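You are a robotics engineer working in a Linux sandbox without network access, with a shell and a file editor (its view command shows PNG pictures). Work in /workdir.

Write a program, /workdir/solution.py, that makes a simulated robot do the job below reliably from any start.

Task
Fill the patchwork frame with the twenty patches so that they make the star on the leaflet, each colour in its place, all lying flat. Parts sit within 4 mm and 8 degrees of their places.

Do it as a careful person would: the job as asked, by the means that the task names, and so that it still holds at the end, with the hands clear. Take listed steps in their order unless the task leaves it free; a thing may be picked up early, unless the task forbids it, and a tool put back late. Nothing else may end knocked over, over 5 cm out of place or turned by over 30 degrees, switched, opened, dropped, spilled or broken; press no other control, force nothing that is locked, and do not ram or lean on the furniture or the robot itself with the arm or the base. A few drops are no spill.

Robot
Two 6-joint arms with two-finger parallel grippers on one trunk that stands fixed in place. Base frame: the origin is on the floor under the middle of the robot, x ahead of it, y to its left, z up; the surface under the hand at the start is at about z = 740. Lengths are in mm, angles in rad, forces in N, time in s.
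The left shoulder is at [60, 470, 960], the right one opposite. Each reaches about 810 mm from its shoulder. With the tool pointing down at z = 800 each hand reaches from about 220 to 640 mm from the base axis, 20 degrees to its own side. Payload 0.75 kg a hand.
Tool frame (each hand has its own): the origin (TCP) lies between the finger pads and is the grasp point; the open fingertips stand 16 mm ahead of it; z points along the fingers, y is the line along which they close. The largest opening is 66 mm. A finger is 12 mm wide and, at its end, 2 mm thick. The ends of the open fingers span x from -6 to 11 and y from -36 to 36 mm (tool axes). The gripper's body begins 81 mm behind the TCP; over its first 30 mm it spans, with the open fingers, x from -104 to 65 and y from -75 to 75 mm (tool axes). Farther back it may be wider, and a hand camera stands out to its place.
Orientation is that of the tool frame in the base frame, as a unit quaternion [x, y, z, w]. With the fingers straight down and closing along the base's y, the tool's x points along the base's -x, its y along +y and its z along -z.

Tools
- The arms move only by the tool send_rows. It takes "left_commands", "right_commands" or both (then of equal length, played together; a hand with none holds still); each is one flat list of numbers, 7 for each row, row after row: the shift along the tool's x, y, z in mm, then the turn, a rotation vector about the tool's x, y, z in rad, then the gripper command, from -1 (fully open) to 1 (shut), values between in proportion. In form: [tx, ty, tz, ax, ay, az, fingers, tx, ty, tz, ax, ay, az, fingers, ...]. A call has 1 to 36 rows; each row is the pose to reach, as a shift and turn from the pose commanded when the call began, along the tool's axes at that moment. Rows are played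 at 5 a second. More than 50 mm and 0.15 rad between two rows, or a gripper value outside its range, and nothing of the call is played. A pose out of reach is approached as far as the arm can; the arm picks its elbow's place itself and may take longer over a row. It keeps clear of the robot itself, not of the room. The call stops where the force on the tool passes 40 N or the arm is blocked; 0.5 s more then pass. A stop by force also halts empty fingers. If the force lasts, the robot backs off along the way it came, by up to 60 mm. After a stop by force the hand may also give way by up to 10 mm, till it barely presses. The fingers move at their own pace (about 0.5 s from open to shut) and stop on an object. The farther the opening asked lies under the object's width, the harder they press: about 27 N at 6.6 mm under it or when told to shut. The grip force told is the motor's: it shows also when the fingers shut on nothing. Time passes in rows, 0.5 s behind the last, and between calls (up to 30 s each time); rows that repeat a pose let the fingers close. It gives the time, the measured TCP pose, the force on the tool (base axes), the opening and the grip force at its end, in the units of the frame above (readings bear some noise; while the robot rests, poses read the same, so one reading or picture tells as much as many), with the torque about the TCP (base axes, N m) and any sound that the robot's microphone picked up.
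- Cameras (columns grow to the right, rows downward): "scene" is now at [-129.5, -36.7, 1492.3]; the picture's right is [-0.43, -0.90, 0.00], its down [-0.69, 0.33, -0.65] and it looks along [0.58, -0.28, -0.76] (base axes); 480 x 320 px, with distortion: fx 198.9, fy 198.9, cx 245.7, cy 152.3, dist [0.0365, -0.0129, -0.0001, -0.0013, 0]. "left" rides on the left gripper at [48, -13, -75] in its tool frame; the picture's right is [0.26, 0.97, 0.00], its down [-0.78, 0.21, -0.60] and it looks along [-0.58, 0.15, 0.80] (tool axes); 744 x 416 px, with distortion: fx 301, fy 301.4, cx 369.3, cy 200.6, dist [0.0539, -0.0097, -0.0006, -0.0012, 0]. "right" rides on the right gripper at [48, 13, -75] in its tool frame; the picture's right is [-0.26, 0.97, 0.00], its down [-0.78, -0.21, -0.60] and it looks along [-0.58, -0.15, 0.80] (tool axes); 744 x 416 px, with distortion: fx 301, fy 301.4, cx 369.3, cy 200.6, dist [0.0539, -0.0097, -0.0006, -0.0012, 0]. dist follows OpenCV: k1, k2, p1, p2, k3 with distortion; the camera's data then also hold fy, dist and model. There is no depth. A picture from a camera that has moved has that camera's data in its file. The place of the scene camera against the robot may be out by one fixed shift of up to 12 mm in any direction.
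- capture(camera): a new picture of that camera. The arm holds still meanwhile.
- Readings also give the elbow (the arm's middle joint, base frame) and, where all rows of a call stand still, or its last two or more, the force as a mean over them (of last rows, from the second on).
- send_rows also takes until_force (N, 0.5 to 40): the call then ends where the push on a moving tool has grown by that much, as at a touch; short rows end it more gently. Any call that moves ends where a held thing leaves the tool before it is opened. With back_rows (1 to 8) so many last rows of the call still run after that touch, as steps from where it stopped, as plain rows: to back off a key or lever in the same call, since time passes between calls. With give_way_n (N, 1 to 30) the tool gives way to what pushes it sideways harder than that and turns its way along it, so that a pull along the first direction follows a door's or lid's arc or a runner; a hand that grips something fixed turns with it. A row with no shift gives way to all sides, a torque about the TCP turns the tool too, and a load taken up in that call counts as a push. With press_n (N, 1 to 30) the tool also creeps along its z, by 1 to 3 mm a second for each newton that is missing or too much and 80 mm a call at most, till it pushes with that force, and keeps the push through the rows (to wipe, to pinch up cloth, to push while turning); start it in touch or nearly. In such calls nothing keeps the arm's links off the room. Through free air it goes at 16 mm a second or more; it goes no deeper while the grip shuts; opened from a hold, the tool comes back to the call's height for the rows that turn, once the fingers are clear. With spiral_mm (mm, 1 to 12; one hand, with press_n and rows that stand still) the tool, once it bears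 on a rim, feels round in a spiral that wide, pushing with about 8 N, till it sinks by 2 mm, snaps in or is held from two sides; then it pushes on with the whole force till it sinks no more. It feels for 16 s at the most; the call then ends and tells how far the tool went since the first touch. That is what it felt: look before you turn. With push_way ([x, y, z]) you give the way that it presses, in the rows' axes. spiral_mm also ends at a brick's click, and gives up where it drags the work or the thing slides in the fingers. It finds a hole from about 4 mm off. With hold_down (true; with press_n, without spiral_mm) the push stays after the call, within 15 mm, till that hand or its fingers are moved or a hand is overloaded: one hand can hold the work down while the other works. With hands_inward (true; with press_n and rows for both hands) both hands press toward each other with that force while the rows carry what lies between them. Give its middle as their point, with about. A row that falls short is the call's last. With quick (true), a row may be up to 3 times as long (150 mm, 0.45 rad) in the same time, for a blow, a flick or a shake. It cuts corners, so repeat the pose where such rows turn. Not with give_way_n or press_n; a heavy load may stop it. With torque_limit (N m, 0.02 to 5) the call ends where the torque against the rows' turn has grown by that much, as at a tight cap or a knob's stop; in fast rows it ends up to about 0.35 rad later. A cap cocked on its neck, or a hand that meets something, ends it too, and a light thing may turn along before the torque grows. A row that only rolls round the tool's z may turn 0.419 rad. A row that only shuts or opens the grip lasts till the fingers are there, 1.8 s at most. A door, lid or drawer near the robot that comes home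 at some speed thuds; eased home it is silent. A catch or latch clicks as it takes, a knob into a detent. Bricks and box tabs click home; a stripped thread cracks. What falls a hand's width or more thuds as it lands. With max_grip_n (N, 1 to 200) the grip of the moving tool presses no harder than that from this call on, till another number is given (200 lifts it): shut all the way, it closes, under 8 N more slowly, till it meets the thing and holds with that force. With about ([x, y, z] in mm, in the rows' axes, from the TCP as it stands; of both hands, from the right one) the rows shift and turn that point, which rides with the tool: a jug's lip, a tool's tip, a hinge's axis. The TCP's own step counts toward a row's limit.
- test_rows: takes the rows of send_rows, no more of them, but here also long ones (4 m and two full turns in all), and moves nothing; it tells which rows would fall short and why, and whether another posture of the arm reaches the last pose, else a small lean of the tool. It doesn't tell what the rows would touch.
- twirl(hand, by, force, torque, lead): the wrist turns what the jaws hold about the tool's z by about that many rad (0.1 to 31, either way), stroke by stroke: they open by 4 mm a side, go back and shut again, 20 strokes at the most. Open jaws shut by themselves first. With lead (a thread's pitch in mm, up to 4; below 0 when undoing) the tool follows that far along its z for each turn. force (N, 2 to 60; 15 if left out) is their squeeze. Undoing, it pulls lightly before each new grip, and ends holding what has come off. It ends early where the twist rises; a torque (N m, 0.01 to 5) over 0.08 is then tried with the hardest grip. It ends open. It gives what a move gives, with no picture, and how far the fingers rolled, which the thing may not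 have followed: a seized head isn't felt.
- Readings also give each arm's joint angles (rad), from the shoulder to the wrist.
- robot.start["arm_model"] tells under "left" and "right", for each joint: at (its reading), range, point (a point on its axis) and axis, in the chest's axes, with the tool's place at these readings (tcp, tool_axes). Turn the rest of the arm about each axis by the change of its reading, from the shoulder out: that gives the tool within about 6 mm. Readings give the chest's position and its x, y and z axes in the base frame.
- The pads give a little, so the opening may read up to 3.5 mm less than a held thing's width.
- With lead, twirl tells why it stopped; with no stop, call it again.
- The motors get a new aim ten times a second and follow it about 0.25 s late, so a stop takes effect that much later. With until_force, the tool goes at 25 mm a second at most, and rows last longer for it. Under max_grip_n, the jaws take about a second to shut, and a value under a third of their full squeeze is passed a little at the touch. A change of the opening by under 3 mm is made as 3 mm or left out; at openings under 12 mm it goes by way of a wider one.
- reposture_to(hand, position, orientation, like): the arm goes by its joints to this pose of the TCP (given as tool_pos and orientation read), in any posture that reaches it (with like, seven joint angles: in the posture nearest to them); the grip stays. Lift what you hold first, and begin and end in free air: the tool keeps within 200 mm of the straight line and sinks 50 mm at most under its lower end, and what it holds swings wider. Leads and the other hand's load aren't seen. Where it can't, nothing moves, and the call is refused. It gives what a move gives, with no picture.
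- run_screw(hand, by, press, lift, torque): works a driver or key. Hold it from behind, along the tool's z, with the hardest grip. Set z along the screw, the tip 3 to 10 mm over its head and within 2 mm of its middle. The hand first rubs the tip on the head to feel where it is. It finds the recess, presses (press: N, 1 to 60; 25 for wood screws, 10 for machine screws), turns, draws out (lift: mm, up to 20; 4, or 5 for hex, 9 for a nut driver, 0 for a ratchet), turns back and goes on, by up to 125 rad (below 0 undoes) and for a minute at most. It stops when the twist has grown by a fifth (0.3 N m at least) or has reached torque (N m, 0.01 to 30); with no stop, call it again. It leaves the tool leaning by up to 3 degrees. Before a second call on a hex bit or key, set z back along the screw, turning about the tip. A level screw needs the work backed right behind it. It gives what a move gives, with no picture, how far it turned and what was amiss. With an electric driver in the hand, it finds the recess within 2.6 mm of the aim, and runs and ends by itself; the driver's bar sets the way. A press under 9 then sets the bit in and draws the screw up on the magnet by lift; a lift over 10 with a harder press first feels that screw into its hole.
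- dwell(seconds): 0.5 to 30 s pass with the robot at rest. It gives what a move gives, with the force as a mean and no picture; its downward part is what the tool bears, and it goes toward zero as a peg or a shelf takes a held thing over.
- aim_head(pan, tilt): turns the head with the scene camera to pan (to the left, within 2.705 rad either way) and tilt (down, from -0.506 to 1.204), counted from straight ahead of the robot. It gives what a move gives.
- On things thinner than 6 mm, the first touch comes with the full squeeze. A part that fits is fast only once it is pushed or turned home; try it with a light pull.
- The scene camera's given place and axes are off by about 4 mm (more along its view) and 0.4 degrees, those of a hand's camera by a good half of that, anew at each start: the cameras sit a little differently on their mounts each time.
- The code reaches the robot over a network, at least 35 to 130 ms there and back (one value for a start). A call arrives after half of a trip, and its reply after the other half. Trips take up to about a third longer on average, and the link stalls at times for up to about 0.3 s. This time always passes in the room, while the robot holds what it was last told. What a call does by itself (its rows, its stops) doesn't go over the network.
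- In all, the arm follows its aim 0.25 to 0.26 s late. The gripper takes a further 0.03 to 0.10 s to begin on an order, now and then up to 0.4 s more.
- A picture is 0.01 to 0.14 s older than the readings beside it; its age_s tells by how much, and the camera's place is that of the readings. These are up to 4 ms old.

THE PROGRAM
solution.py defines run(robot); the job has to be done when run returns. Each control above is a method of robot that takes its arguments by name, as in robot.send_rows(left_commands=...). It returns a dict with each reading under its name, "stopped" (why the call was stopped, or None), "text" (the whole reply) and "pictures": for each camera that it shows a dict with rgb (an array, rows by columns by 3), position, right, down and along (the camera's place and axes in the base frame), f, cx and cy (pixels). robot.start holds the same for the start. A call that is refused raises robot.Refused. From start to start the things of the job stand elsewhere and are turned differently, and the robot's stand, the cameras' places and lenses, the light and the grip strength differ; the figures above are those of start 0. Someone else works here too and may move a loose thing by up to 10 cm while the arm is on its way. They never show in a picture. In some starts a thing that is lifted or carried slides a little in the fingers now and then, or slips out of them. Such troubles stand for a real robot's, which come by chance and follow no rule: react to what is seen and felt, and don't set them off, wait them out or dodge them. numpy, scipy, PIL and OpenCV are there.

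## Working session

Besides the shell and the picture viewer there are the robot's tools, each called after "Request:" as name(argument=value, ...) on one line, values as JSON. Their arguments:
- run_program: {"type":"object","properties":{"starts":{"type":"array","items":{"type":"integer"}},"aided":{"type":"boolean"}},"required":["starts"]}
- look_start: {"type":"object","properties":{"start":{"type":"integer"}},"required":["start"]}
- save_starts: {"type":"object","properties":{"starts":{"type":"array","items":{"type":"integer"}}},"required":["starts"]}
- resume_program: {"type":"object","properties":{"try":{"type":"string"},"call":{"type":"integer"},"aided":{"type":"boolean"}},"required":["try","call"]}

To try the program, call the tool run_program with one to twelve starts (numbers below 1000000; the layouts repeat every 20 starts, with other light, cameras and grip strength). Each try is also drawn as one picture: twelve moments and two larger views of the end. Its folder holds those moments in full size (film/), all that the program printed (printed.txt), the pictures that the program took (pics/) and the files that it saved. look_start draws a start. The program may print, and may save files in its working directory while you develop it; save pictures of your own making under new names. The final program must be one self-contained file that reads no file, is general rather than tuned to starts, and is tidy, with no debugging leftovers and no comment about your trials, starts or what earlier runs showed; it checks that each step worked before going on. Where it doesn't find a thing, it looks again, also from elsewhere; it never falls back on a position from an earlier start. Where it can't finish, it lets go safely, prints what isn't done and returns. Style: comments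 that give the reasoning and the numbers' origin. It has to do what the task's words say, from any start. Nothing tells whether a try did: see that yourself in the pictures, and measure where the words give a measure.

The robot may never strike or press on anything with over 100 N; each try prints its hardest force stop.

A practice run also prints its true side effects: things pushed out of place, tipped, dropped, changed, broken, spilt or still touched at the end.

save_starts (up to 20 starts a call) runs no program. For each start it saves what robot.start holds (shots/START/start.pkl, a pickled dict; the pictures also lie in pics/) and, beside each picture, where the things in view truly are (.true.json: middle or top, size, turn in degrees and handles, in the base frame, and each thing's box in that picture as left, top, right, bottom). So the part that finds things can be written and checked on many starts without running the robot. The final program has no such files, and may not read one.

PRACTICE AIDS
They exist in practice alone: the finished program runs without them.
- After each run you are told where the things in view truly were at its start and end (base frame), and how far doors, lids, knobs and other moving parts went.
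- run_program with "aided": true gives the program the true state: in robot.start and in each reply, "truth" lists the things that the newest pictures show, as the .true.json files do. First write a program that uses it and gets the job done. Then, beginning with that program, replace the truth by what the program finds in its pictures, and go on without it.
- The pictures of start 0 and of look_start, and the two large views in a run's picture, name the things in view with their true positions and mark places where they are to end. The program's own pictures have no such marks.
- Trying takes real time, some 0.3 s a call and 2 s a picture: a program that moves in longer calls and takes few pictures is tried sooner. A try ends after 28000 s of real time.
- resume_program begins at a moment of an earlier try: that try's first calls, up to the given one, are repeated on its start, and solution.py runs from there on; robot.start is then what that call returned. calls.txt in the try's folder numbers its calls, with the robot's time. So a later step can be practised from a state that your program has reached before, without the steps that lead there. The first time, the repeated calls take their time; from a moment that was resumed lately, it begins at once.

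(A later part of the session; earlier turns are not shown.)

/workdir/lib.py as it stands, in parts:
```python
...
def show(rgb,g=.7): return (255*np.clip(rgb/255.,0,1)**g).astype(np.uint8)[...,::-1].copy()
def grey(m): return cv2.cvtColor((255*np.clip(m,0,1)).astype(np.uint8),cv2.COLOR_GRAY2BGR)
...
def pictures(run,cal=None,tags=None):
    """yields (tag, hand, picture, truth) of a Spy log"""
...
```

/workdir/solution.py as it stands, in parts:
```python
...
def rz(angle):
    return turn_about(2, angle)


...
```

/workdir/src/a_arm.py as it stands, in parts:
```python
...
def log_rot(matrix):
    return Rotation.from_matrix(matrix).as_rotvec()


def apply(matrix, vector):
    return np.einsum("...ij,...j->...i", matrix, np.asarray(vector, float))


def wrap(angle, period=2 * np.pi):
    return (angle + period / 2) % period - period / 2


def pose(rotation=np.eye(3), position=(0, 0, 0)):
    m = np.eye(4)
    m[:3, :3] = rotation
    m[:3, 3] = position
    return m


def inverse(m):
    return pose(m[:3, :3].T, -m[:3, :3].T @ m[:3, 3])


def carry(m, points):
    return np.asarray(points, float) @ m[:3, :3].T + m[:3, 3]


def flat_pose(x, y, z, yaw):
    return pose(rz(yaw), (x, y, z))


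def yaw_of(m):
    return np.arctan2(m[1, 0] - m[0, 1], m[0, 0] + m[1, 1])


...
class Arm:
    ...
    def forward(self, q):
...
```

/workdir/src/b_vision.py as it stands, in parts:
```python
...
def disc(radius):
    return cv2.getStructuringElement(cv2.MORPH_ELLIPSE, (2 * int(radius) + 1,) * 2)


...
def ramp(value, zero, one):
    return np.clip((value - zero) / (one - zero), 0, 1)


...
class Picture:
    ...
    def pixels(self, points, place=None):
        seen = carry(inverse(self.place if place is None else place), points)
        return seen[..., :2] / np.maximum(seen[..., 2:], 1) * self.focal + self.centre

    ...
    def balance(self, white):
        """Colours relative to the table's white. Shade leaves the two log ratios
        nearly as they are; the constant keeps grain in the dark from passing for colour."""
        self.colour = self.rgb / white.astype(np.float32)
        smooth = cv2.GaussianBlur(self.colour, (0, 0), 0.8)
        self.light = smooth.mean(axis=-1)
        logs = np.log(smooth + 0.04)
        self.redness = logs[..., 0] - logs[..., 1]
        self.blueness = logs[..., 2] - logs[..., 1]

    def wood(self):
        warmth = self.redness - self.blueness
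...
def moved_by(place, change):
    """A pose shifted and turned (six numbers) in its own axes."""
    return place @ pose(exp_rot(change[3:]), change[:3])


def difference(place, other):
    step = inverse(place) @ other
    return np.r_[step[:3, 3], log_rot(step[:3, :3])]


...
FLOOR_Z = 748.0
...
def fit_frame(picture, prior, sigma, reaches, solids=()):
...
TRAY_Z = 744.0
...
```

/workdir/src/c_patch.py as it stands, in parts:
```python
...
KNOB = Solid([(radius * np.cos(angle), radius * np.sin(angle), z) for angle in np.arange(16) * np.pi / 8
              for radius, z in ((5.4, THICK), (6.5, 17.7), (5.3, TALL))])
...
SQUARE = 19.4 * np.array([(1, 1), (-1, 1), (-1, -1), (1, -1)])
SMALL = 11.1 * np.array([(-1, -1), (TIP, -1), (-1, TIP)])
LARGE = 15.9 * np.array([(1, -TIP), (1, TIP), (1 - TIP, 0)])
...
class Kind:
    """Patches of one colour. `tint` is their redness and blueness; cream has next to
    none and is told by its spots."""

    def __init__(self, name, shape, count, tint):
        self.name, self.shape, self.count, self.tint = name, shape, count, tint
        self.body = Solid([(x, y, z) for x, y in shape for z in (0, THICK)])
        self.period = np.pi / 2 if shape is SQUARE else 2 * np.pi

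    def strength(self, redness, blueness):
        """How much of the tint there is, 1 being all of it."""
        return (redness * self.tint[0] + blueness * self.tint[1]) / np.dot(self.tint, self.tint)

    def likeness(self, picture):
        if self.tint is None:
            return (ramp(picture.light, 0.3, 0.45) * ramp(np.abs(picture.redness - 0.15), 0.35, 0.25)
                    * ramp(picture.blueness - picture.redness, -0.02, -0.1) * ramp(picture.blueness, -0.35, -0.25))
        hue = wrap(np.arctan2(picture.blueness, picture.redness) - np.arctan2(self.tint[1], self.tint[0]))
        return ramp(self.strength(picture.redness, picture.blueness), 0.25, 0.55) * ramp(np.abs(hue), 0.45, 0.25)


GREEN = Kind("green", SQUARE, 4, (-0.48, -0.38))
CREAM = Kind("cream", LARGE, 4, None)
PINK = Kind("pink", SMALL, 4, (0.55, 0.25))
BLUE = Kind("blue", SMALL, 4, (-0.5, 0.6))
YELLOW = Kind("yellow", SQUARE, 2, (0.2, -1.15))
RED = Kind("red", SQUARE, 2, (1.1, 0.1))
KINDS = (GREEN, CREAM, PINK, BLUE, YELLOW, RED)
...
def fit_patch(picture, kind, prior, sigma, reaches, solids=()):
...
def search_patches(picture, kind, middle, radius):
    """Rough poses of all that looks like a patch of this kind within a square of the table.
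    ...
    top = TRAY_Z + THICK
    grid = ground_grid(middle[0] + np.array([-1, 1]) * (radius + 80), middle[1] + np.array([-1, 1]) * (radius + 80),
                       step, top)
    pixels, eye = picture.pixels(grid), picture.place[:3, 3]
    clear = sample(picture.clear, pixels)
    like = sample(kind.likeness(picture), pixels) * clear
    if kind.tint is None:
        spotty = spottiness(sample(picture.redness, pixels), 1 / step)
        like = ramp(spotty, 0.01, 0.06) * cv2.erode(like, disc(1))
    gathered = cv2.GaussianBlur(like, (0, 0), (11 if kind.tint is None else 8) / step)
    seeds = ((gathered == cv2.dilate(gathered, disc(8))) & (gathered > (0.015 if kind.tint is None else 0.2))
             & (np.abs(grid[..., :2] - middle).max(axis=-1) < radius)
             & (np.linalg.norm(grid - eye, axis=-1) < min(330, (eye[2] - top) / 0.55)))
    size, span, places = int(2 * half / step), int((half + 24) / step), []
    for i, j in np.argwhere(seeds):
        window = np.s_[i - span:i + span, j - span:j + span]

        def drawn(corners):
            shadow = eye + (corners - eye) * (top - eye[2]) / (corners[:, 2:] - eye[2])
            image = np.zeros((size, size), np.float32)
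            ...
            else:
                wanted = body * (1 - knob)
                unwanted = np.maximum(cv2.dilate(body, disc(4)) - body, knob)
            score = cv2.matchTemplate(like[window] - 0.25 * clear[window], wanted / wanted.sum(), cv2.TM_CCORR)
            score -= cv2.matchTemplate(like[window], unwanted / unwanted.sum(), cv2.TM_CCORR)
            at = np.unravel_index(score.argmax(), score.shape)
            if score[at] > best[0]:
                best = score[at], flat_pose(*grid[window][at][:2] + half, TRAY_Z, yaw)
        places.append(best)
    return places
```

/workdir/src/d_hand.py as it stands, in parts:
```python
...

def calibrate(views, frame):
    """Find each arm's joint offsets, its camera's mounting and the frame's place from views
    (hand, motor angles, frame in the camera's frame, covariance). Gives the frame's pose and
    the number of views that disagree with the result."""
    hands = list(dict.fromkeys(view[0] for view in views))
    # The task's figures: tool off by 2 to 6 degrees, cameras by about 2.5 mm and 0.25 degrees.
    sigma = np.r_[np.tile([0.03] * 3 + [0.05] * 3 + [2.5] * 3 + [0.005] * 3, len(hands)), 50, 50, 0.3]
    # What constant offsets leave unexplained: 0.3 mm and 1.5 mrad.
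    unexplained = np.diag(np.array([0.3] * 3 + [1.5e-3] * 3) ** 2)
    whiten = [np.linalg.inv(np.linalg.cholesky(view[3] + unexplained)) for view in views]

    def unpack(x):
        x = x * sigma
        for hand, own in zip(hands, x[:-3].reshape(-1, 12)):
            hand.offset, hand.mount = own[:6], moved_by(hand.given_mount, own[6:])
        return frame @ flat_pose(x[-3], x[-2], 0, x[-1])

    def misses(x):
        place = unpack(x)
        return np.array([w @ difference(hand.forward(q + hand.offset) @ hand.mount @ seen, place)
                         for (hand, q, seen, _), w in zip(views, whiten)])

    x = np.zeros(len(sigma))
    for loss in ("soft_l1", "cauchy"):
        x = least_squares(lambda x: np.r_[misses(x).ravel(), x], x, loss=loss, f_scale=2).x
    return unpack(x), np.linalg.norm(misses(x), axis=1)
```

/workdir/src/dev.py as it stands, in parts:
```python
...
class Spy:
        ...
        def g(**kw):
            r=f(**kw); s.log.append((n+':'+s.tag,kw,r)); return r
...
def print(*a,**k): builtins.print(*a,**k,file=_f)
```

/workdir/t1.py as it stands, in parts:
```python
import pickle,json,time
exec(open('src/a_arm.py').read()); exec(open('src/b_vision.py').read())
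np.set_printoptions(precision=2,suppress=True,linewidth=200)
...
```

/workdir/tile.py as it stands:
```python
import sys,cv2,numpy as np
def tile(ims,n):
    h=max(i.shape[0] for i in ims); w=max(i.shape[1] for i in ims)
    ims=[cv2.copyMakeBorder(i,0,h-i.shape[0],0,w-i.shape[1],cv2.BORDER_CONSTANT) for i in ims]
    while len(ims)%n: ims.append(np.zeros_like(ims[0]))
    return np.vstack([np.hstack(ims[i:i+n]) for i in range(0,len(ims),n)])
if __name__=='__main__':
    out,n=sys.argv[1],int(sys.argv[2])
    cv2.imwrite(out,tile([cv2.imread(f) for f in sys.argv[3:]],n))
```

View /workdir/v/q1.png

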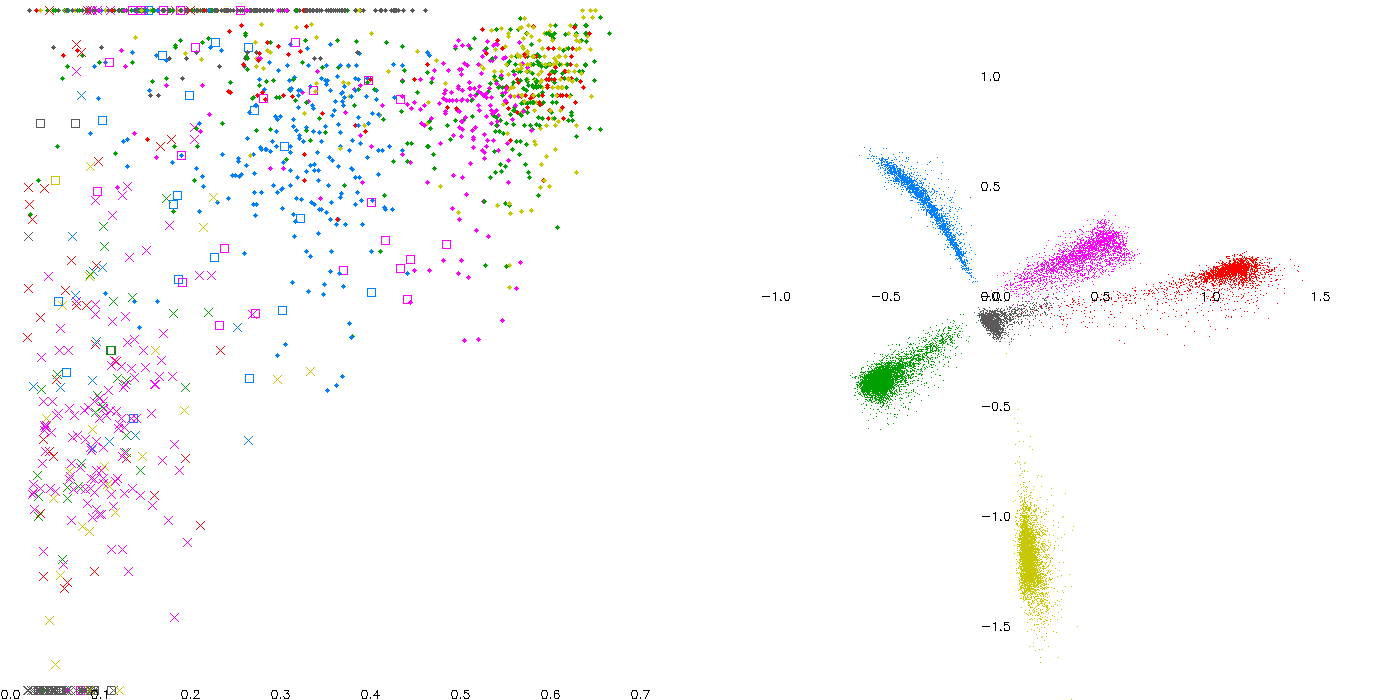

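```bash
cd /workdir && python3 - <<'E'
s=open('src/c_patch.py').read()
s=s.replace("ramp(np.abs(hue), 0.45, 0.25)","ramp(np.abs(hue), 0.3, 0.17)").replace("(-0.48, -0.38)","(-0.52, -0.39)").replace("(0.55, 0.25)","(0.48, 0.22)").replace("(-0.5, 0.6)","(-0.33, 0.47)").replace("(0.2, -1.15)","(0.16, -1.15)").replace("(1.1, 0.1))","(1.1, 0.1))")
s=s.replace('''    def likeness(self, picture):
        if self.tint is None:''','''    def likeness(self, picture):
        if self not in picture.likeness:
            picture.likeness[self] = self._likeness(picture)
        return picture.likeness[self]

    def _likeness(self, picture):
        if self.tint is None:''')
s=s.replace('''        places.append(best)
    return places
''','''        # Real patches score 0.3 to 0.65, cloth and the leaflet's print under 0.2.
        if best[0] > 0.2:
            places.append(best[1])
    return places


def find_patches(picture, middle, radius, kinds=KINDS):
    """(kind, fit) for all patches that show clearly, lying about flat."""
    fits = [(kind, fit_patch(picture, kind, place, np.array([8, 8, 8, 0.04, 0.04, 0.15]), (8, 5, 3)))
            for kind in kinds for place in search_patches(picture, kind, middle, radius)]
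    return [(kind, fit) for kind, fit in fits if fit.share > 0.6 and fit.hits >= (10 if kind is CREAM else 30)]


class Patch:
    def __init__(self, kind, place):
        self.kind, self.place = kind, place

    def solids(self):
        return [(self.kind.body, self.place), (KNOB, self.place)]

    def corners(self):
        return carry(self.place, np.c_[self.kind.shape, np.zeros(len(self.kind.shape))])[:, :2]

    def distance(self, place):
        return np.linalg.norm(self.place[:2, 3] - place[:2, 3])
''')
open('src/c_patch.py','w').write(s)
s=open('src/b_vision.py').read()
s=s.replace("        self.blueness = logs[..., 2] - logs[..., 1]\n","        self.blueness = logs[..., 2] - logs[..., 1]\n        self.likeness = {}\n")
open('src/b_vision.py','w').write(s)
s=open('src/d_hand.py').read()
s=s[:s.index("def calibrate(")]+'''class Sighting:
    """A thing's pose in a camera's frame, with the motor angles at that moment."""

    # What constant joint offsets leave unexplained: 0.3 mm and 1.5 mrad.
    UNEXPLAINED = np.diag(np.array([0.3] * 3 + [1.5e-3] * 3) ** 2)

    def __init__(self, hand, picture, fit, kind=None):
        self.hand, self.q, self.kind = hand, hand.q.copy(), kind
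        self.seen = inverse(picture.place) @ fit.place
        self.whiten = np.linalg.inv(np.linalg.cholesky(fit.covariance + self.UNEXPLAINED))
        self.doubt = np.trace(fit.covariance[:3, :3]) / fit.share ** 4

    def place(self):
        return self.hand.forward(self.q + self.hand.offset) @ self.hand.mount @ self.seen


def calibrate(hands, groups, heights):
    """Find each arm's joint offsets and its camera's mounting, together with the places of the
    things that were sighted. Each group holds the sightings of one thing, which lies flat at
    about the height given. Returns the places, and for each group its sightings' misses in sigmas."""
    sightings = [sighting for group in groups for sighting in group]
    thing = np.repeat(np.arange(len(groups)), [len(group) for group in groups])
    owner = np.array([hands.index(sighting.hand) for sighting in sightings])
    q, seen, whiten = (np.array([getattr(sighting, name) for sighting in sightings])
                       for name in ("q", "seen", "whiten"))
    guess = np.array([(*group[0].place()[:2, 3], z, yaw_of(group[0].place())) for group, z in zip(groups, heights)])
    # The task's figures: tool off by 2 to 6 degrees, cameras by about 2.5 mm and 0.25 degrees.
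    sigma = np.r_[np.tile([0.03] * 3 + [0.05] * 3 + [2.5] * 3 + [0.005] * 3, len(hands)),
                  np.tile([50, 50, 0.4, 0.3], len(groups))]
    split = 12 * len(hands)

    def unpack(x):
        x = x * sigma
        for hand, own in zip(hands, x[:split].reshape(-1, 12)):
            hand.offset, hand.mount = own[:6], moved_by(hand.given_mount, own[6:])
        return guess + x[split:].reshape(-1, 4)

    def misses(x):
        places, found = unpack(x)[thing], np.empty_like(seen)
        for i, hand in enumerate(hands):
            found[owner == i] = hand.forward(q[owner == i] + hand.offset) @ hand.mount @ seen[owner == i]
        back = np.swapaxes(found[:, :3, :3], 1, 2)
        return apply(whiten, np.c_[apply(back, places[:, :3] - found[:, :3, 3]), log_rot(back @ rz(places[:, 3]))])

    x = np.zeros(len(sigma))
    x[:split] = np.concatenate([[*hand.offset, *difference(hand.given_mount, hand.mount)] for hand in hands]) / sigma[:split]
    # The robust loss lets a wrong sighting, or a patch that lies lower than a tray, stand apart.
    for loss in ("soft_l1", "cauchy"):
        x = least_squares(lambda x: np.r_[misses(x).ravel(), x], x, loss=loss, f_scale=2, ftol=1e-4, max_nfev=30).x
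    miss = np.linalg.norm(misses(x), axis=1)
    return [flat_pose(*place) for place in unpack(x)], [miss[thing == i] for i in range(len(groups))]


def group_sightings(sightings):
    """Sightings of the same patch, the surest first. No two knobs stand closer than 28 mm."""
    groups = []
    for sighting in sorted(sightings, key=lambda sighting: sighting.doubt):
        place = sighting.place()
        near = [group for group in groups if np.linalg.norm((group[0].place() - place)[:2, 3]) < 25]
        if not near:
            groups.append([sighting])
        for group in near:
            turn = yaw_of(group[0].place()) - yaw_of(place)
            if group[0].kind is sighting.kind and abs(wrap(turn, sighting.kind.period)) < 0.25:
                # A square looks the same at every quarter turn; name the same one in all sightings.
                sighting.turn(turn - wrap(turn, sighting.kind.period))
                group.append(sighting)
                break
    return groups
'''
s=s.replace('''    def place(self):
        return self.hand.forward''','''    def turn(self, angle):
        self.seen = self.seen @ pose(rz(angle))
        self.whiten = self.whiten @ np.kron(np.eye(2), rz(angle))

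    def place(self):
        return self.hand.forward''')
open('src/d_hand.py','w').write(s)
E
cat >> lib.py <<'E'
COLS={'green':(0,255,0),'cream':(255,255,255),'pink':(255,0,255),'blue':(255,128,0),'yellow':(0,255,255),'red':(0,0,255)}
def draw(im,p,kind,place,c=None,w=1):
    for s in (kind.body,KNOB): cv2.polylines(im,[cv2.convexHull((np.clip(p.pixels(carry(place,s.corners)),-3e3,3e3)*16).astype(np.int32))],True,c or COLS[kind.name],w,cv2.LINE_AA,4)
def true_place(t):
    """pose of a patch (my convention) from a truth entry"""
    m=flat_pose(*t['centre'][:2],t['foot_top_z'][0],np.radians(t['yaw'])); n=t['name']
    if n.startswith('large'): return m@flat_pose(0,3.4,0,np.pi/2),LARGE
    if n.startswith('small'): return m@flat_pose(-7.3,-7.3,0,0),SMALL
    return m,SQUARE
E
cat > t7.py <<'E'
from lib import *
cv2.setNumThreads(1)
from multiprocessing import Pool
def one(run):
    cal=pickle.load(open(run+'/out.pkl','rb')); F=[];S=[];H={};txt=[]; frame=cal['frame']; t0=time.time(); T={}
    for tag,h,p,tr in pictures(run):
        H[h.side]=h
        for t in tr or []:
            if 'patch' in t['name'].split(): T[tuple(t['centre'])]=t
        if tag=='cal':
            fit=fit_frame(p,frame,np.array([20,20,20,.08,.08,.08]),(24,14,8,4,3))
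            if fit.share>.5 and fit.hits>80 and np.sqrt(np.diag(fit.covariance))[3:].max()<.015: F.append(Sighting(h,p,fit))
        S+=[Sighting(h,p,f,k) for k,f in find_patches(p,p.place[:2,3],240)]
    t1=time.time(); hands=[H['right'],H['left']]
    txt.append('%s frame views %d/%d'%(run,sum(s.hand is hands[0] for s in F),sum(s.hand is hands[1] for s in F)))
    for it in range(3):
        if it==2:
            hands[1].offset=np.zeros(6); hands[1].mount=hands[1].given_mount; F=[s for s in F if s.hand is hands[0]]
        for _ in range(1 if it<2 else 3):
            G=group_sightings(S); P,M=calibrate(hands,[F]+G,[FLOOR_Z]+[TRAY_Z]*len(G))
        m=np.concatenate(M)
        txt.append(' %s n=%d/%d miss med %.1f >6: %d; L %s t=%.0f %.0f'%([sum(g[0].kind is k for g in G) for k in KINDS],len(m)-len(F),len(S),np.median(m),(m>6).sum(),np.r_[hands[1].offset*1e3,difference(hands[1].given_mount,hands[1].mount)[:3]].round(1),t1-t0,time.time()-t1))
        if it==1:
            E=[]
            for t in T.values():
                m,sh=true_place(t); j=np.argmin([np.linalg.norm((q-m)[:2,3]) for q in P[1:]])+1
                E.append([*m[:2,3],*(P[j]-m)[:3,3],np.degrees(wrap(yaw_of(P[j])-yaw_of(m),G[j-1][0].kind.period))])
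            E=np.array(E)
            for sg in (-1,1):
                e=E[(E[:,1]-frame[1,3])*sg>0]; txt.append('   err mean %s std %s'%(e[:,2:].mean(0).round(1),e[:,2:].std(0).round(1)))
            txt.append('   views per patch %s z %s'%(sorted(len(g) for g in G)[:8],np.sort([q[2,3] for q in P[1:]])[[0,1,2,3,-1]].round(1)))
    return '\n'.join(txt)
if __name__=='__main__':
    runs=sorted(glob.glob('runs/011_*'))+['runs/010_start14']
    for t in Pool(2).map(one,runs,1): print(t)
E
export OMP_NUM_THREADS=1 OPENBLAS_NUM_THREADS=1; time python3 t7.py
```

```text
runs/011_start10 frame views 9/8
 [4, 4, 4, 4, 2, 2] n=161/164 miss med 1.7 >6: 0; L [-21.3   7.1 -13.3   0.7 -22.3   3.1   0.9  -3.3  -3.4] t=35 1
 [4, 4, 4, 4, 2, 2] n=161/164 miss med 1.7 >6: 0; L [-21.3   7.1 -13.3   0.7 -22.3   3.1   0.9  -3.3  -3.4] t=35 2
   err mean [-9.2 -6.9  0.5 -1.4] std [1.4 1.7 0.4 0.4]
   err mean [ 1.2 -7.7  0.1 -1. ] std [1.3 1.2 0.5 0.3]
   views per patch [2, 4, 5, 5, 5, 5, 6, 6] z [743.5 743.7 743.7 743.9 745.5]
 [4, 4, 4, 4, 2, 2] n=161/164 miss med 1.7 >6: 0; L [-20.1   6.2 -13.3   1.1 -23.7   2.2   0.9  -3.3  -3.3] t=35 4
runs/011_start15 frame views 9/7
 [4, 4, 4, 4, 2, 2] n=144/146 miss med 1.7 >6: 0; L [ 1.2  0.9  4.6 30.3 -3.  13.7  0.9  0.  -0.7] t=36 1
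 [4, 4, 4, 4, 2, 2] n=144/146 miss med 1.7 >6: 0; L [ 1.2  0.9  4.6 30.3 -3.  13.7  0.9  0.  -0.7] t=36 2
   err mean [8.4 4.  0.2 0.5] std [1.  0.9 0.2 0.3]
   err mean [ 2.7  4.8 -0.2  0.5] std [0.6 1.  0.3 0.4]
   views per patch [1, 2, 3, 3, 3, 4, 5, 5] z [740.6 743.3 743.4 743.4 744.5]
 [4, 4, 4, 4, 2, 2] n=144/146 miss med 1.6 >6: 0; L [ 2.  -2.2  5.3 29.2 -5.2 13.9  0.8 -0.4 -0. ] t=36 4
runs/011_start17 frame views 9/9
 [4, 4, 4, 4, 2, 2] n=138/140 miss med 1.9 >6: 0; L [ -3.4  -4.4   4.6   1.1  -0.  -57.2  -0.3  -1.8  -0.3] t=31 1
 [4, 4, 4, 4, 2, 2] n=138/140 miss med 1.9 >6: 0; L [ -3.4  -4.4   4.6   1.1  -0.  -57.2  -0.3  -1.8  -0.3] t=31 2
   err mean [-4.  -1.2  0.9 -0.4] std [0.6 0.4 0.8 0.4]
   err mean [-2.  -1.1  0.  -0.1] std [0.2 0.4 0.8 0.3]
   views per patch [2, 2, 2, 3, 4, 4, 4, 5] z [741.8 743.4 743.5 743.5 747.1]
 [4, 4, 4, 4, 2, 2] n=138/140 miss med 1.9 >6: 0; L [ -3.1  -6.8   6.4   1.6  -2.3 -57.7  -0.3  -1.9  -0.1] t=31 5
runs/011_start3 frame views 9/9
 [4, 4, 4, 3, 2, 2] n=111/112 miss med 1.7 >6: 0; L [-5.2  4.4 -4.3 49.8  7.8 13.2 -1.  -2.2  1. ] t=33 1
 [4, 4, 4, 3, 2, 2] n=111/112 miss med 1.7 >6: 0; L [-5.2  4.4 -4.3 49.8  7.8 13.2 -1.  -2.2  1. ] t=33 1
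   err mean [6.6 5.6 0.6 0.4] std [0.8 0.9 0.6 0.3]
   err mean [ 1.1 -3.4 -0.3  0.5] std [ 1.1 22.   0.4  0.5]
   views per patch [2, 3, 3, 4, 4, 4, 4, 5] z [743.3 743.4 743.6 743.6 746. ]
 [4, 4, 4, 3, 2, 2] n=111/112 miss med 1.7 >6: 0; L [-4.8  3.5 -3.2 49.8  6.9 12.6 -1.2 -2.   0.8] t=33 4
runs/011_start4 frame views 9/7
 [4, 4, 4, 4, 2, 2] n=130/131 miss med 1.6 >6: 1; L [ 12.5  -7.2   9.1 -50.3 -16.9 -31.1   0.9   0.7  -0.2] t=30 1
 [4, 4, 4, 4, 2, 2] n=130/131 miss med 1.6 >6: 1; L [ 12.5  -7.2   9.1 -50.3 -16.9 -31.1   0.9   0.7  -0.2] t=30 2
   err mean [-2.9 -4.2  0.5 -0.6] std [0.7 0.6 1.2 0.5]
   err mean [-0.5 -3.6 -0.  -0.2] std [0.4 0.6 0.5 0.3]
   views per patch [2, 3, 4, 4, 4, 5, 6, 6] z [740.1 743.6 743.7 743.7 744.9]
 [4, 4, 4, 4, 2, 2] n=130/131 miss med 1.5 >6: 0; L [ 13.9  -9.3  10.2 -50.7 -19.3 -31.8   0.6   0.5  -0. ] t=30 4
runs/011_start6 frame views 9/9
 [4, 4, 4, 4, 3, 2] n=143/144 miss med 1.6 >6: 1; L [-20.7  -5.8   6.5  41.6 -51.7  39.5   0.9   0.   -1.3] t=32 1
 [4, 4, 4, 4, 3, 2] n=143/144 miss med 1.6 >6: 1; L [-20.7  -5.8   6.5  41.6 -51.7  39.5   0.9   0.   -1.3] t=32 1
   err mean [ 2.5 -2.  -0.2 -0.5] std [0.7 0.8 0.3 0.4]
   err mean [ 6.3 -1.   0.2 -0.4] std [0.5 0.6 0.4 0.6]
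   views per patch [2, 2, 3, 3, 5, 5, 5, 5] z [743.2 743.6 743.6 743.7 745.1]
 [4, 4, 4, 4, 3, 2] n=143/144 miss med 1.6 >6: 1; L [-19.9  -7.    7.2  41.5 -52.7  39.7   0.9  -0.1  -1.1] t=32 4
runs/010_start14 frame views 9/6
 [4, 4, 4, 4, 2, 2] n=159/162 miss med 1.8 >6: 2; L [ 15.   -2.2  -0.9 -39.    1.8  30.1   2.7  -0.8  -1.5] t=32 1
 [4, 4, 4, 4, 2, 2] n=159/162 miss med 1.8 >6: 2; L [ 15.   -2.2  -0.9 -39.    1.8  30.1   2.7  -0.8  -1.5] t=32 2
   err mean [ 2.2 -1.   0.3 -0.2] std [0.4 0.4 0.3 0.3]
   err mean [ 1.4 -1.   0.4 -0. ] std [0.4 0.3 1.1 0.3]
   views per patch [4, 5, 5, 5, 5, 5, 6, 6] z [742.7 743.5 743.7 743.8 745.6]
 [4, 4, 4, 4, 2, 2] n=159/162 miss med 1.7 >6: 0; L [ 16.4  -4.2   0.5 -39.6  -0.7  29.6   2.5  -0.7  -1.3] t=32 5
real	2m27.076s
user	4m13.984s
sys	0m1.814s
```

```bash
cd /workdir
cat > t8.py <<'E'
from lib import *
D=pickle.load(open('t5.pkl','rb')); run='runs/011_start3'; L=D[run]
ps=list(pictures(run)); T={tuple(t['centre']):t for _,_,_,tr in ps for t in tr or [] if 'patch' in t['name'].split()}
good=[d for d in L if d['s']>.25 and d['share']>.7]
for t in T.values():
    m,sh=true_place(t)
    if min(np.linalg.norm((d['place']-m)[:2,3]) for d in good)>20: print(t); M=m
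ims=[]
for tag,h,p,tr in ps:
    u=p.pixels(M[:3,3]); r=np.linalg.norm(p.place[:3,3]-M[:3,3])
    if 0<u[0]<744 and 0<u[1]<416 and r<330:
        im=show(p.colour*220); cv2.circle(im,tuple(u.astype(int)),30,(0,0,255)); cv2.putText(im,'%d %s'%(r,h.side),(10,20),0,.6,(0,0,255)); ims.append(im)
cv2.imwrite('v/q1.png',cv2.resize(tile(ims[:9],3),None,fx=.7,fy=.7))
E
python3 t8.py
```

```text
{'name': 'small triangle patch', 'centre': [349.0, 235.0, 755.0], 'size': [37.0, 37.0, 21.0], 'yaw': 89.0, 'tilt': 0, 'foot_top_z': [744.0, 765.0]}
```

View /workdir/v/q1.png

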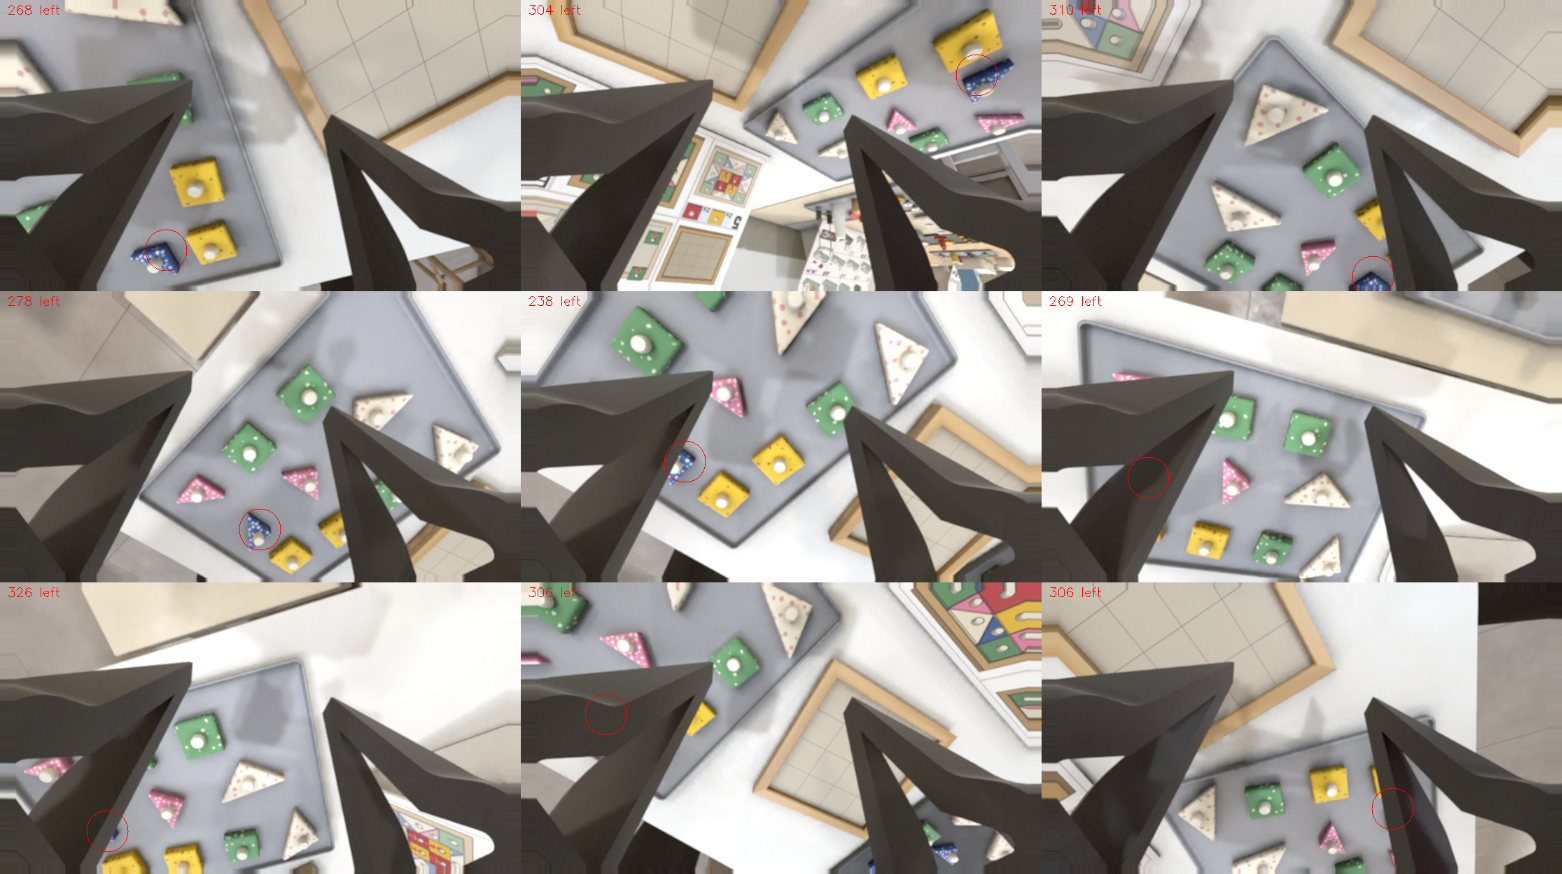

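```bash
cd /workdir && cat > t8.py <<'E'
from lib import *
exec(open('src/c_patch.py').read().replace("if best[0] > 0.2:","if best[0] > 0:").replace("places.append(best[1])","places.append(best)"))
run='runs/011_start3'; M=np.array([349.,235,754]); ims=[]
for tag,h,p,tr in pictures(run):
    u=p.pixels(M); r=np.linalg.norm(p.place[:3,3]-M)
    if 20<u[0]<724 and 20<u[1]<396 and r<330 and p.clear[int(u[1]),int(u[0])]:
        im=show(p.colour*220); lk=grey(BLUE.likeness(p))
        for s,pl in search_patches(p,BLUE,M[:2],40):
            f=fit_patch(p,BLUE,pl,np.array([8,8,8,.04,.04,.15]),(8,5,3)); print(round(r),round(s,2),round(f.share,2),f.hits,np.degrees(yaw_of(f.place)).round()); draw(lk,p,BLUE,f.place,(0,0,255))
        c=lambda a:cv2.resize(cv2.getRectSubPix(a,(100,100),tuple(map(float,u))),None,fx=3,fy=3)
        ims.append(np.vstack([c(im),c(lk)]))
cv2.imwrite('v/q1.png',tile(ims[:6],6))
E
python3 t8.py
```

```text
271 0.3 0.58 35 93.0
305 0.3 0.42 25 99.0
272 0.12 0.69 43 91.0
232 0.15 0.6 38 90.0
232 0.17 0.62 39 90.0
```

View /workdir/v/q1.png

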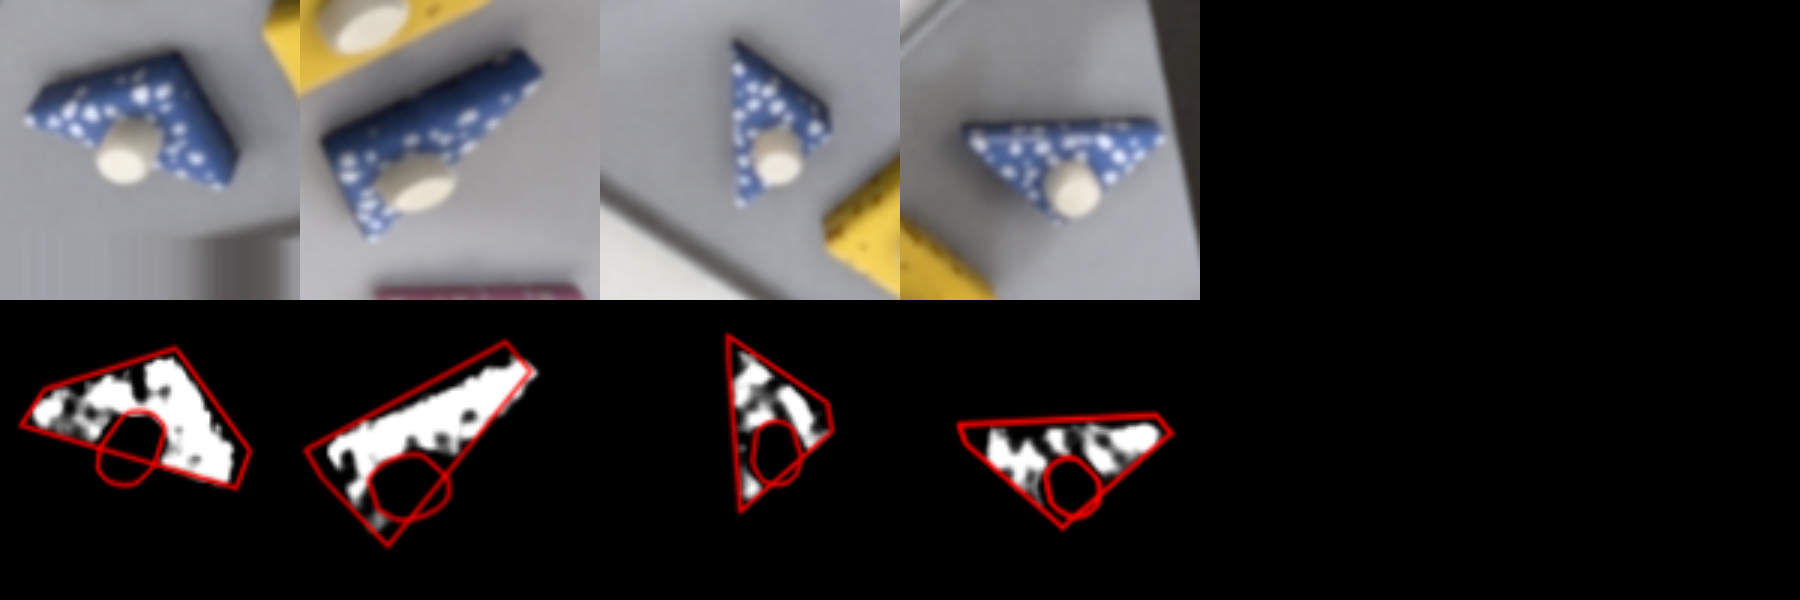

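```bash
cd /workdir && python3 - <<'E'
s=open('src/c_patch.py').read()
s=s.replace('''    """Patches of one colour. `tint` is their redness and blueness; cream has next to
    none and is told by its spots."""

    def __init__(self, name, shape, count, tint):
        self.name, self.shape, self.count, self.tint = name, shape, count, tint''','''    """Patches of one colour. `tint` is their redness and blueness, `spread` how far its hue
    may stray (rad). Cream has next to no tint and is told by its spots."""

    def __init__(self, name, shape, tint=None, spread=None):
        self.name, self.shape, self.tint, self.spread = name, shape, tint, spread''')
s=s.replace("        return ramp(self.strength(picture.redness, picture.blueness), 0.25, 0.55) * ramp(np.abs(hue), 0.3, 0.17)","        return (ramp(self.strength(picture.redness, picture.blueness), 0.25, 0.55)\n                * ramp(np.abs(hue), self.spread, 0.6 * self.spread))")
a=s.index('GREEN = Kind'); b=s.index('KINDS =')
s=s[:a]+'''# Red's hue lies 0.33 rad from pink's and wood's 0.45 from yellow's; green and blue have no rival.
GREEN = Kind("green", SQUARE, (-0.52, -0.39), 0.6)
CREAM = Kind("cream", LARGE)
PINK = Kind("pink", SMALL, (0.46, 0.22), 0.3)
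BLUE = Kind("blue", SMALL, (-0.27, 0.46), 0.7)
YELLOW = Kind("yellow", SQUARE, (0.16, -1.15), 0.33)
RED = Kind("red", SQUARE, (1.1, 0.08), 0.3)
'''+s[b:]
s=s.replace('''* cv2.erode(like, disc(1))
''','''* cv2.erode(like, disc(1))
    else:
        like = cv2.morphologyEx(like, cv2.MORPH_CLOSE, disc(2))
''')
open('src/c_patch.py','w').write(s)
E
python3 t8.py; sed -i 's/if it==2:/if it==9:/; s/for it in range(3):/for it in (1,):/' t7.py; export OMP_NUM_THREADS=1 OPENBLAS_NUM_THREADS=1; python3 t7.py | grep -v "err mean"
```

```text
271 0.55 0.63 38 86.0
305 0.49 0.78 46 90.0
272 0.51 0.89 55 92.0
232 0.5 0.77 50 90.0
runs/011_start10 frame views 9/8
 [4, 4, 4, 4, 3, 2] n=161/164 miss med 1.8 >6: 0; L [-21.2   7.  -13.2   0.6 -22.3   3.1   0.9  -3.3  -3.5] t=31 1
   views per patch [1, 2, 4, 5, 5, 5, 5, 6] z [743.6 743.7 743.8 743.9 745.5]
runs/011_start15 frame views 9/7
 [4, 4, 4, 4, 2, 2] n=139/143 miss med 1.7 >6: 0; L [ 1.2  1.1  4.3 30.3 -2.8 13.7  0.9  0.  -0.7] t=32 1
   views per patch [1, 2, 3, 3, 3, 4, 5, 5] z [740.6 743.3 743.4 743.4 744.5]
runs/011_start17 frame views 9/9
 [4, 4, 4, 4, 2, 2] n=136/138 miss med 1.9 >6: 0; L [ -3.5  -4.4   4.6   1.1   0.  -57.3  -0.4  -1.8  -0.3] t=26 1
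   views per patch [2, 2, 2, 3, 4, 4, 4, 5] z [741.9 743.4 743.5 743.5 747.1]
runs/011_start3 frame views 9/9
 [4, 4, 4, 4, 2, 2] n=113/113 miss med 1.8 >6: 0; L [-5.1  4.4 -4.5 49.8  8.1 13.3 -1.  -2.3  1. ] t=28 1
   views per patch [2, 3, 4, 4, 4, 4, 4, 4] z [743.4 743.4 743.6 743.6 746. ]
runs/011_start4 frame views 9/7
 [4, 4, 4, 4, 2, 2] n=130/131 miss med 1.6 >6: 1; L [ 12.5  -7.3   9.2 -50.4 -17.  -30.9   0.9   0.7  -0.3] t=26 1
   views per patch [2, 3, 4, 4, 4, 5, 6, 6] z [740.1 743.6 743.6 743.7 744.9]
runs/011_start6 frame views 9/9
 [4, 4, 4, 4, 3, 2] n=140/141 miss med 1.6 >6: 1; L [-20.7  -5.8   6.4  41.5 -51.5  39.5   0.9   0.   -1.3] t=28 1
   views per patch [1, 2, 3, 3, 5, 5, 5, 5] z [743.3 743.6 743.6 743.7 745.1]
runs/010_start14 frame views 9/6
 [4, 4, 4, 4, 2, 2] n=161/164 miss med 1.8 >6: 2; L [ 15.1  -2.1  -1.  -39.    1.8  30.    2.6  -0.8  -1.5] t=28 1
   views per patch [5, 5, 5, 5, 5, 5, 6, 6] z [742.7 743.4 743.7 743.8 745.6]
```

```bash
cd /workdir && ls runs/011_start6 runs/011_start6/film | head -40; ls runs/011_start6/pics | head -5; du -sh runs; df -h /workdir | tail -1; for f in runs/011_start6/*.txt runs/011_start6/*.json; do echo "== $f"; head -c 500 $f; done; python3 t2.py runs/011_start{3,4,6,10,15,17} >/dev/null; cat t2.py
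```

```text
runs/011_start6:
calls.txt
dev.txt
film
film.png
log.pkl
out.pkl
pics
printed.txt
solution.py

runs/011_start6/film:
00_0s.png
01_13s.png
02_24s.png
03_44s.png
04_65s.png
05_81s.png
06_106s.png
07_119s.png
08_144s.png
09_177s.png
10_200s.png
11_228s.png
000_left.json
000_left.png
000_right.json
000_right.png
000_scene.json
1.2G	runs
/dev/vda        252G  2.7G   79G   4% /
== runs/011_start6/calls.txt
1 4.0 s send_rows
2 7.9 s send_rows
3 8.0 s capture
4 13.1 s send_rows
5 14.2 s dwell
6 14.3 s capture
7 17.5 s send_rows
8 18.6 s dwell
9 18.7 s capture
10 23.4 s send_rows
11 24.5 s dwell
12 24.6 s capture
13 27.4 s send_rows
14 28.5 s dwell
15 28.6 s capture
16 33.4 s send_rows
17 34.5 s dwell
18 34.6 s capture
19 37.2 s send_rows
20 38.3 s dwell
21 38.4 s capture
22 44.4 s send_rows
23 48.7 s send_rows
24 49.8 s dwell
25 49.9 s capture
26 53.1 s send_rows
27 54.2 s dwell
28 54.3 s capture
29== runs/011_start6/dev.txt
right [ 0.6   0.3   1.86  0.32  0.86 -1.16] 0.96 369 0.8 [0.18 0.14 0.24 2.45 2.08 1.46]
right [ 0.84  0.43  1.62 -0.3   1.21 -1.13] 0.96 418 0.85 [0.14 0.08 0.24 2.7  2.1  1.27]
right [ 0.67  0.69  1.13 -0.    1.32  0.15] 0.97 395 0.96 [0.08 0.08 0.21 3.18 3.07 1.23]
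right [ 0.81  0.45  1.6  -0.27  0.92  0.95] 0.99 432 1.0 [0.13 0.08 0.19 2.65 2.16 1.52]
right [0.7  0.55 1.42 0.27 1.   2.14] 0.91 404 0.87 [0.07 0.08 0.17 3.11 3.61 1.1 ]
right [0.59 0.9  0.74 0.14 1.23 2.66] 0.84 490 0.9 [0.14 0== runs/011_start6/printed.txt
== runs/011_start6/*.json
from lib import *
ims=[]
if len(sys.argv)>1: T=[pickle.load(open(f'{r}/log.pkl','rb'))[3][2]['pictures']['scene'] for r in sys.argv[1:]]
else: T=[pickle.load(open(f'shots/{k}/start.pkl','rb'))['pictures']['scene'] for k in range(20)]
for told in T:
    p=scene(told); F,s=search_frame(p,(450,-100),350); t0=time.time(); tb=Table(p,F); dt=time.time()-t0
    g=ground_grid((200,950),(-800,500),3,740)[::-1,::-1]; u=p.pixels(g); im=show(sample(p.rgb,u))
    im[np.abs(tb.tray_depth(g))<1.6]=(0,0,255); im[np.abs(tb.room(g))<1.6]=(255,0,0); im[np.abs(np.abs(carry(inverse(F),g)[...,:2]).max(-1)-95)<1.5]=(0,255,0); ims.append(im)
print(dt); cv2.imwrite('v/a.png',tile(ims,4))head: cannot open 'runs/011_start6/*.json' for reading: No such file or directory
```

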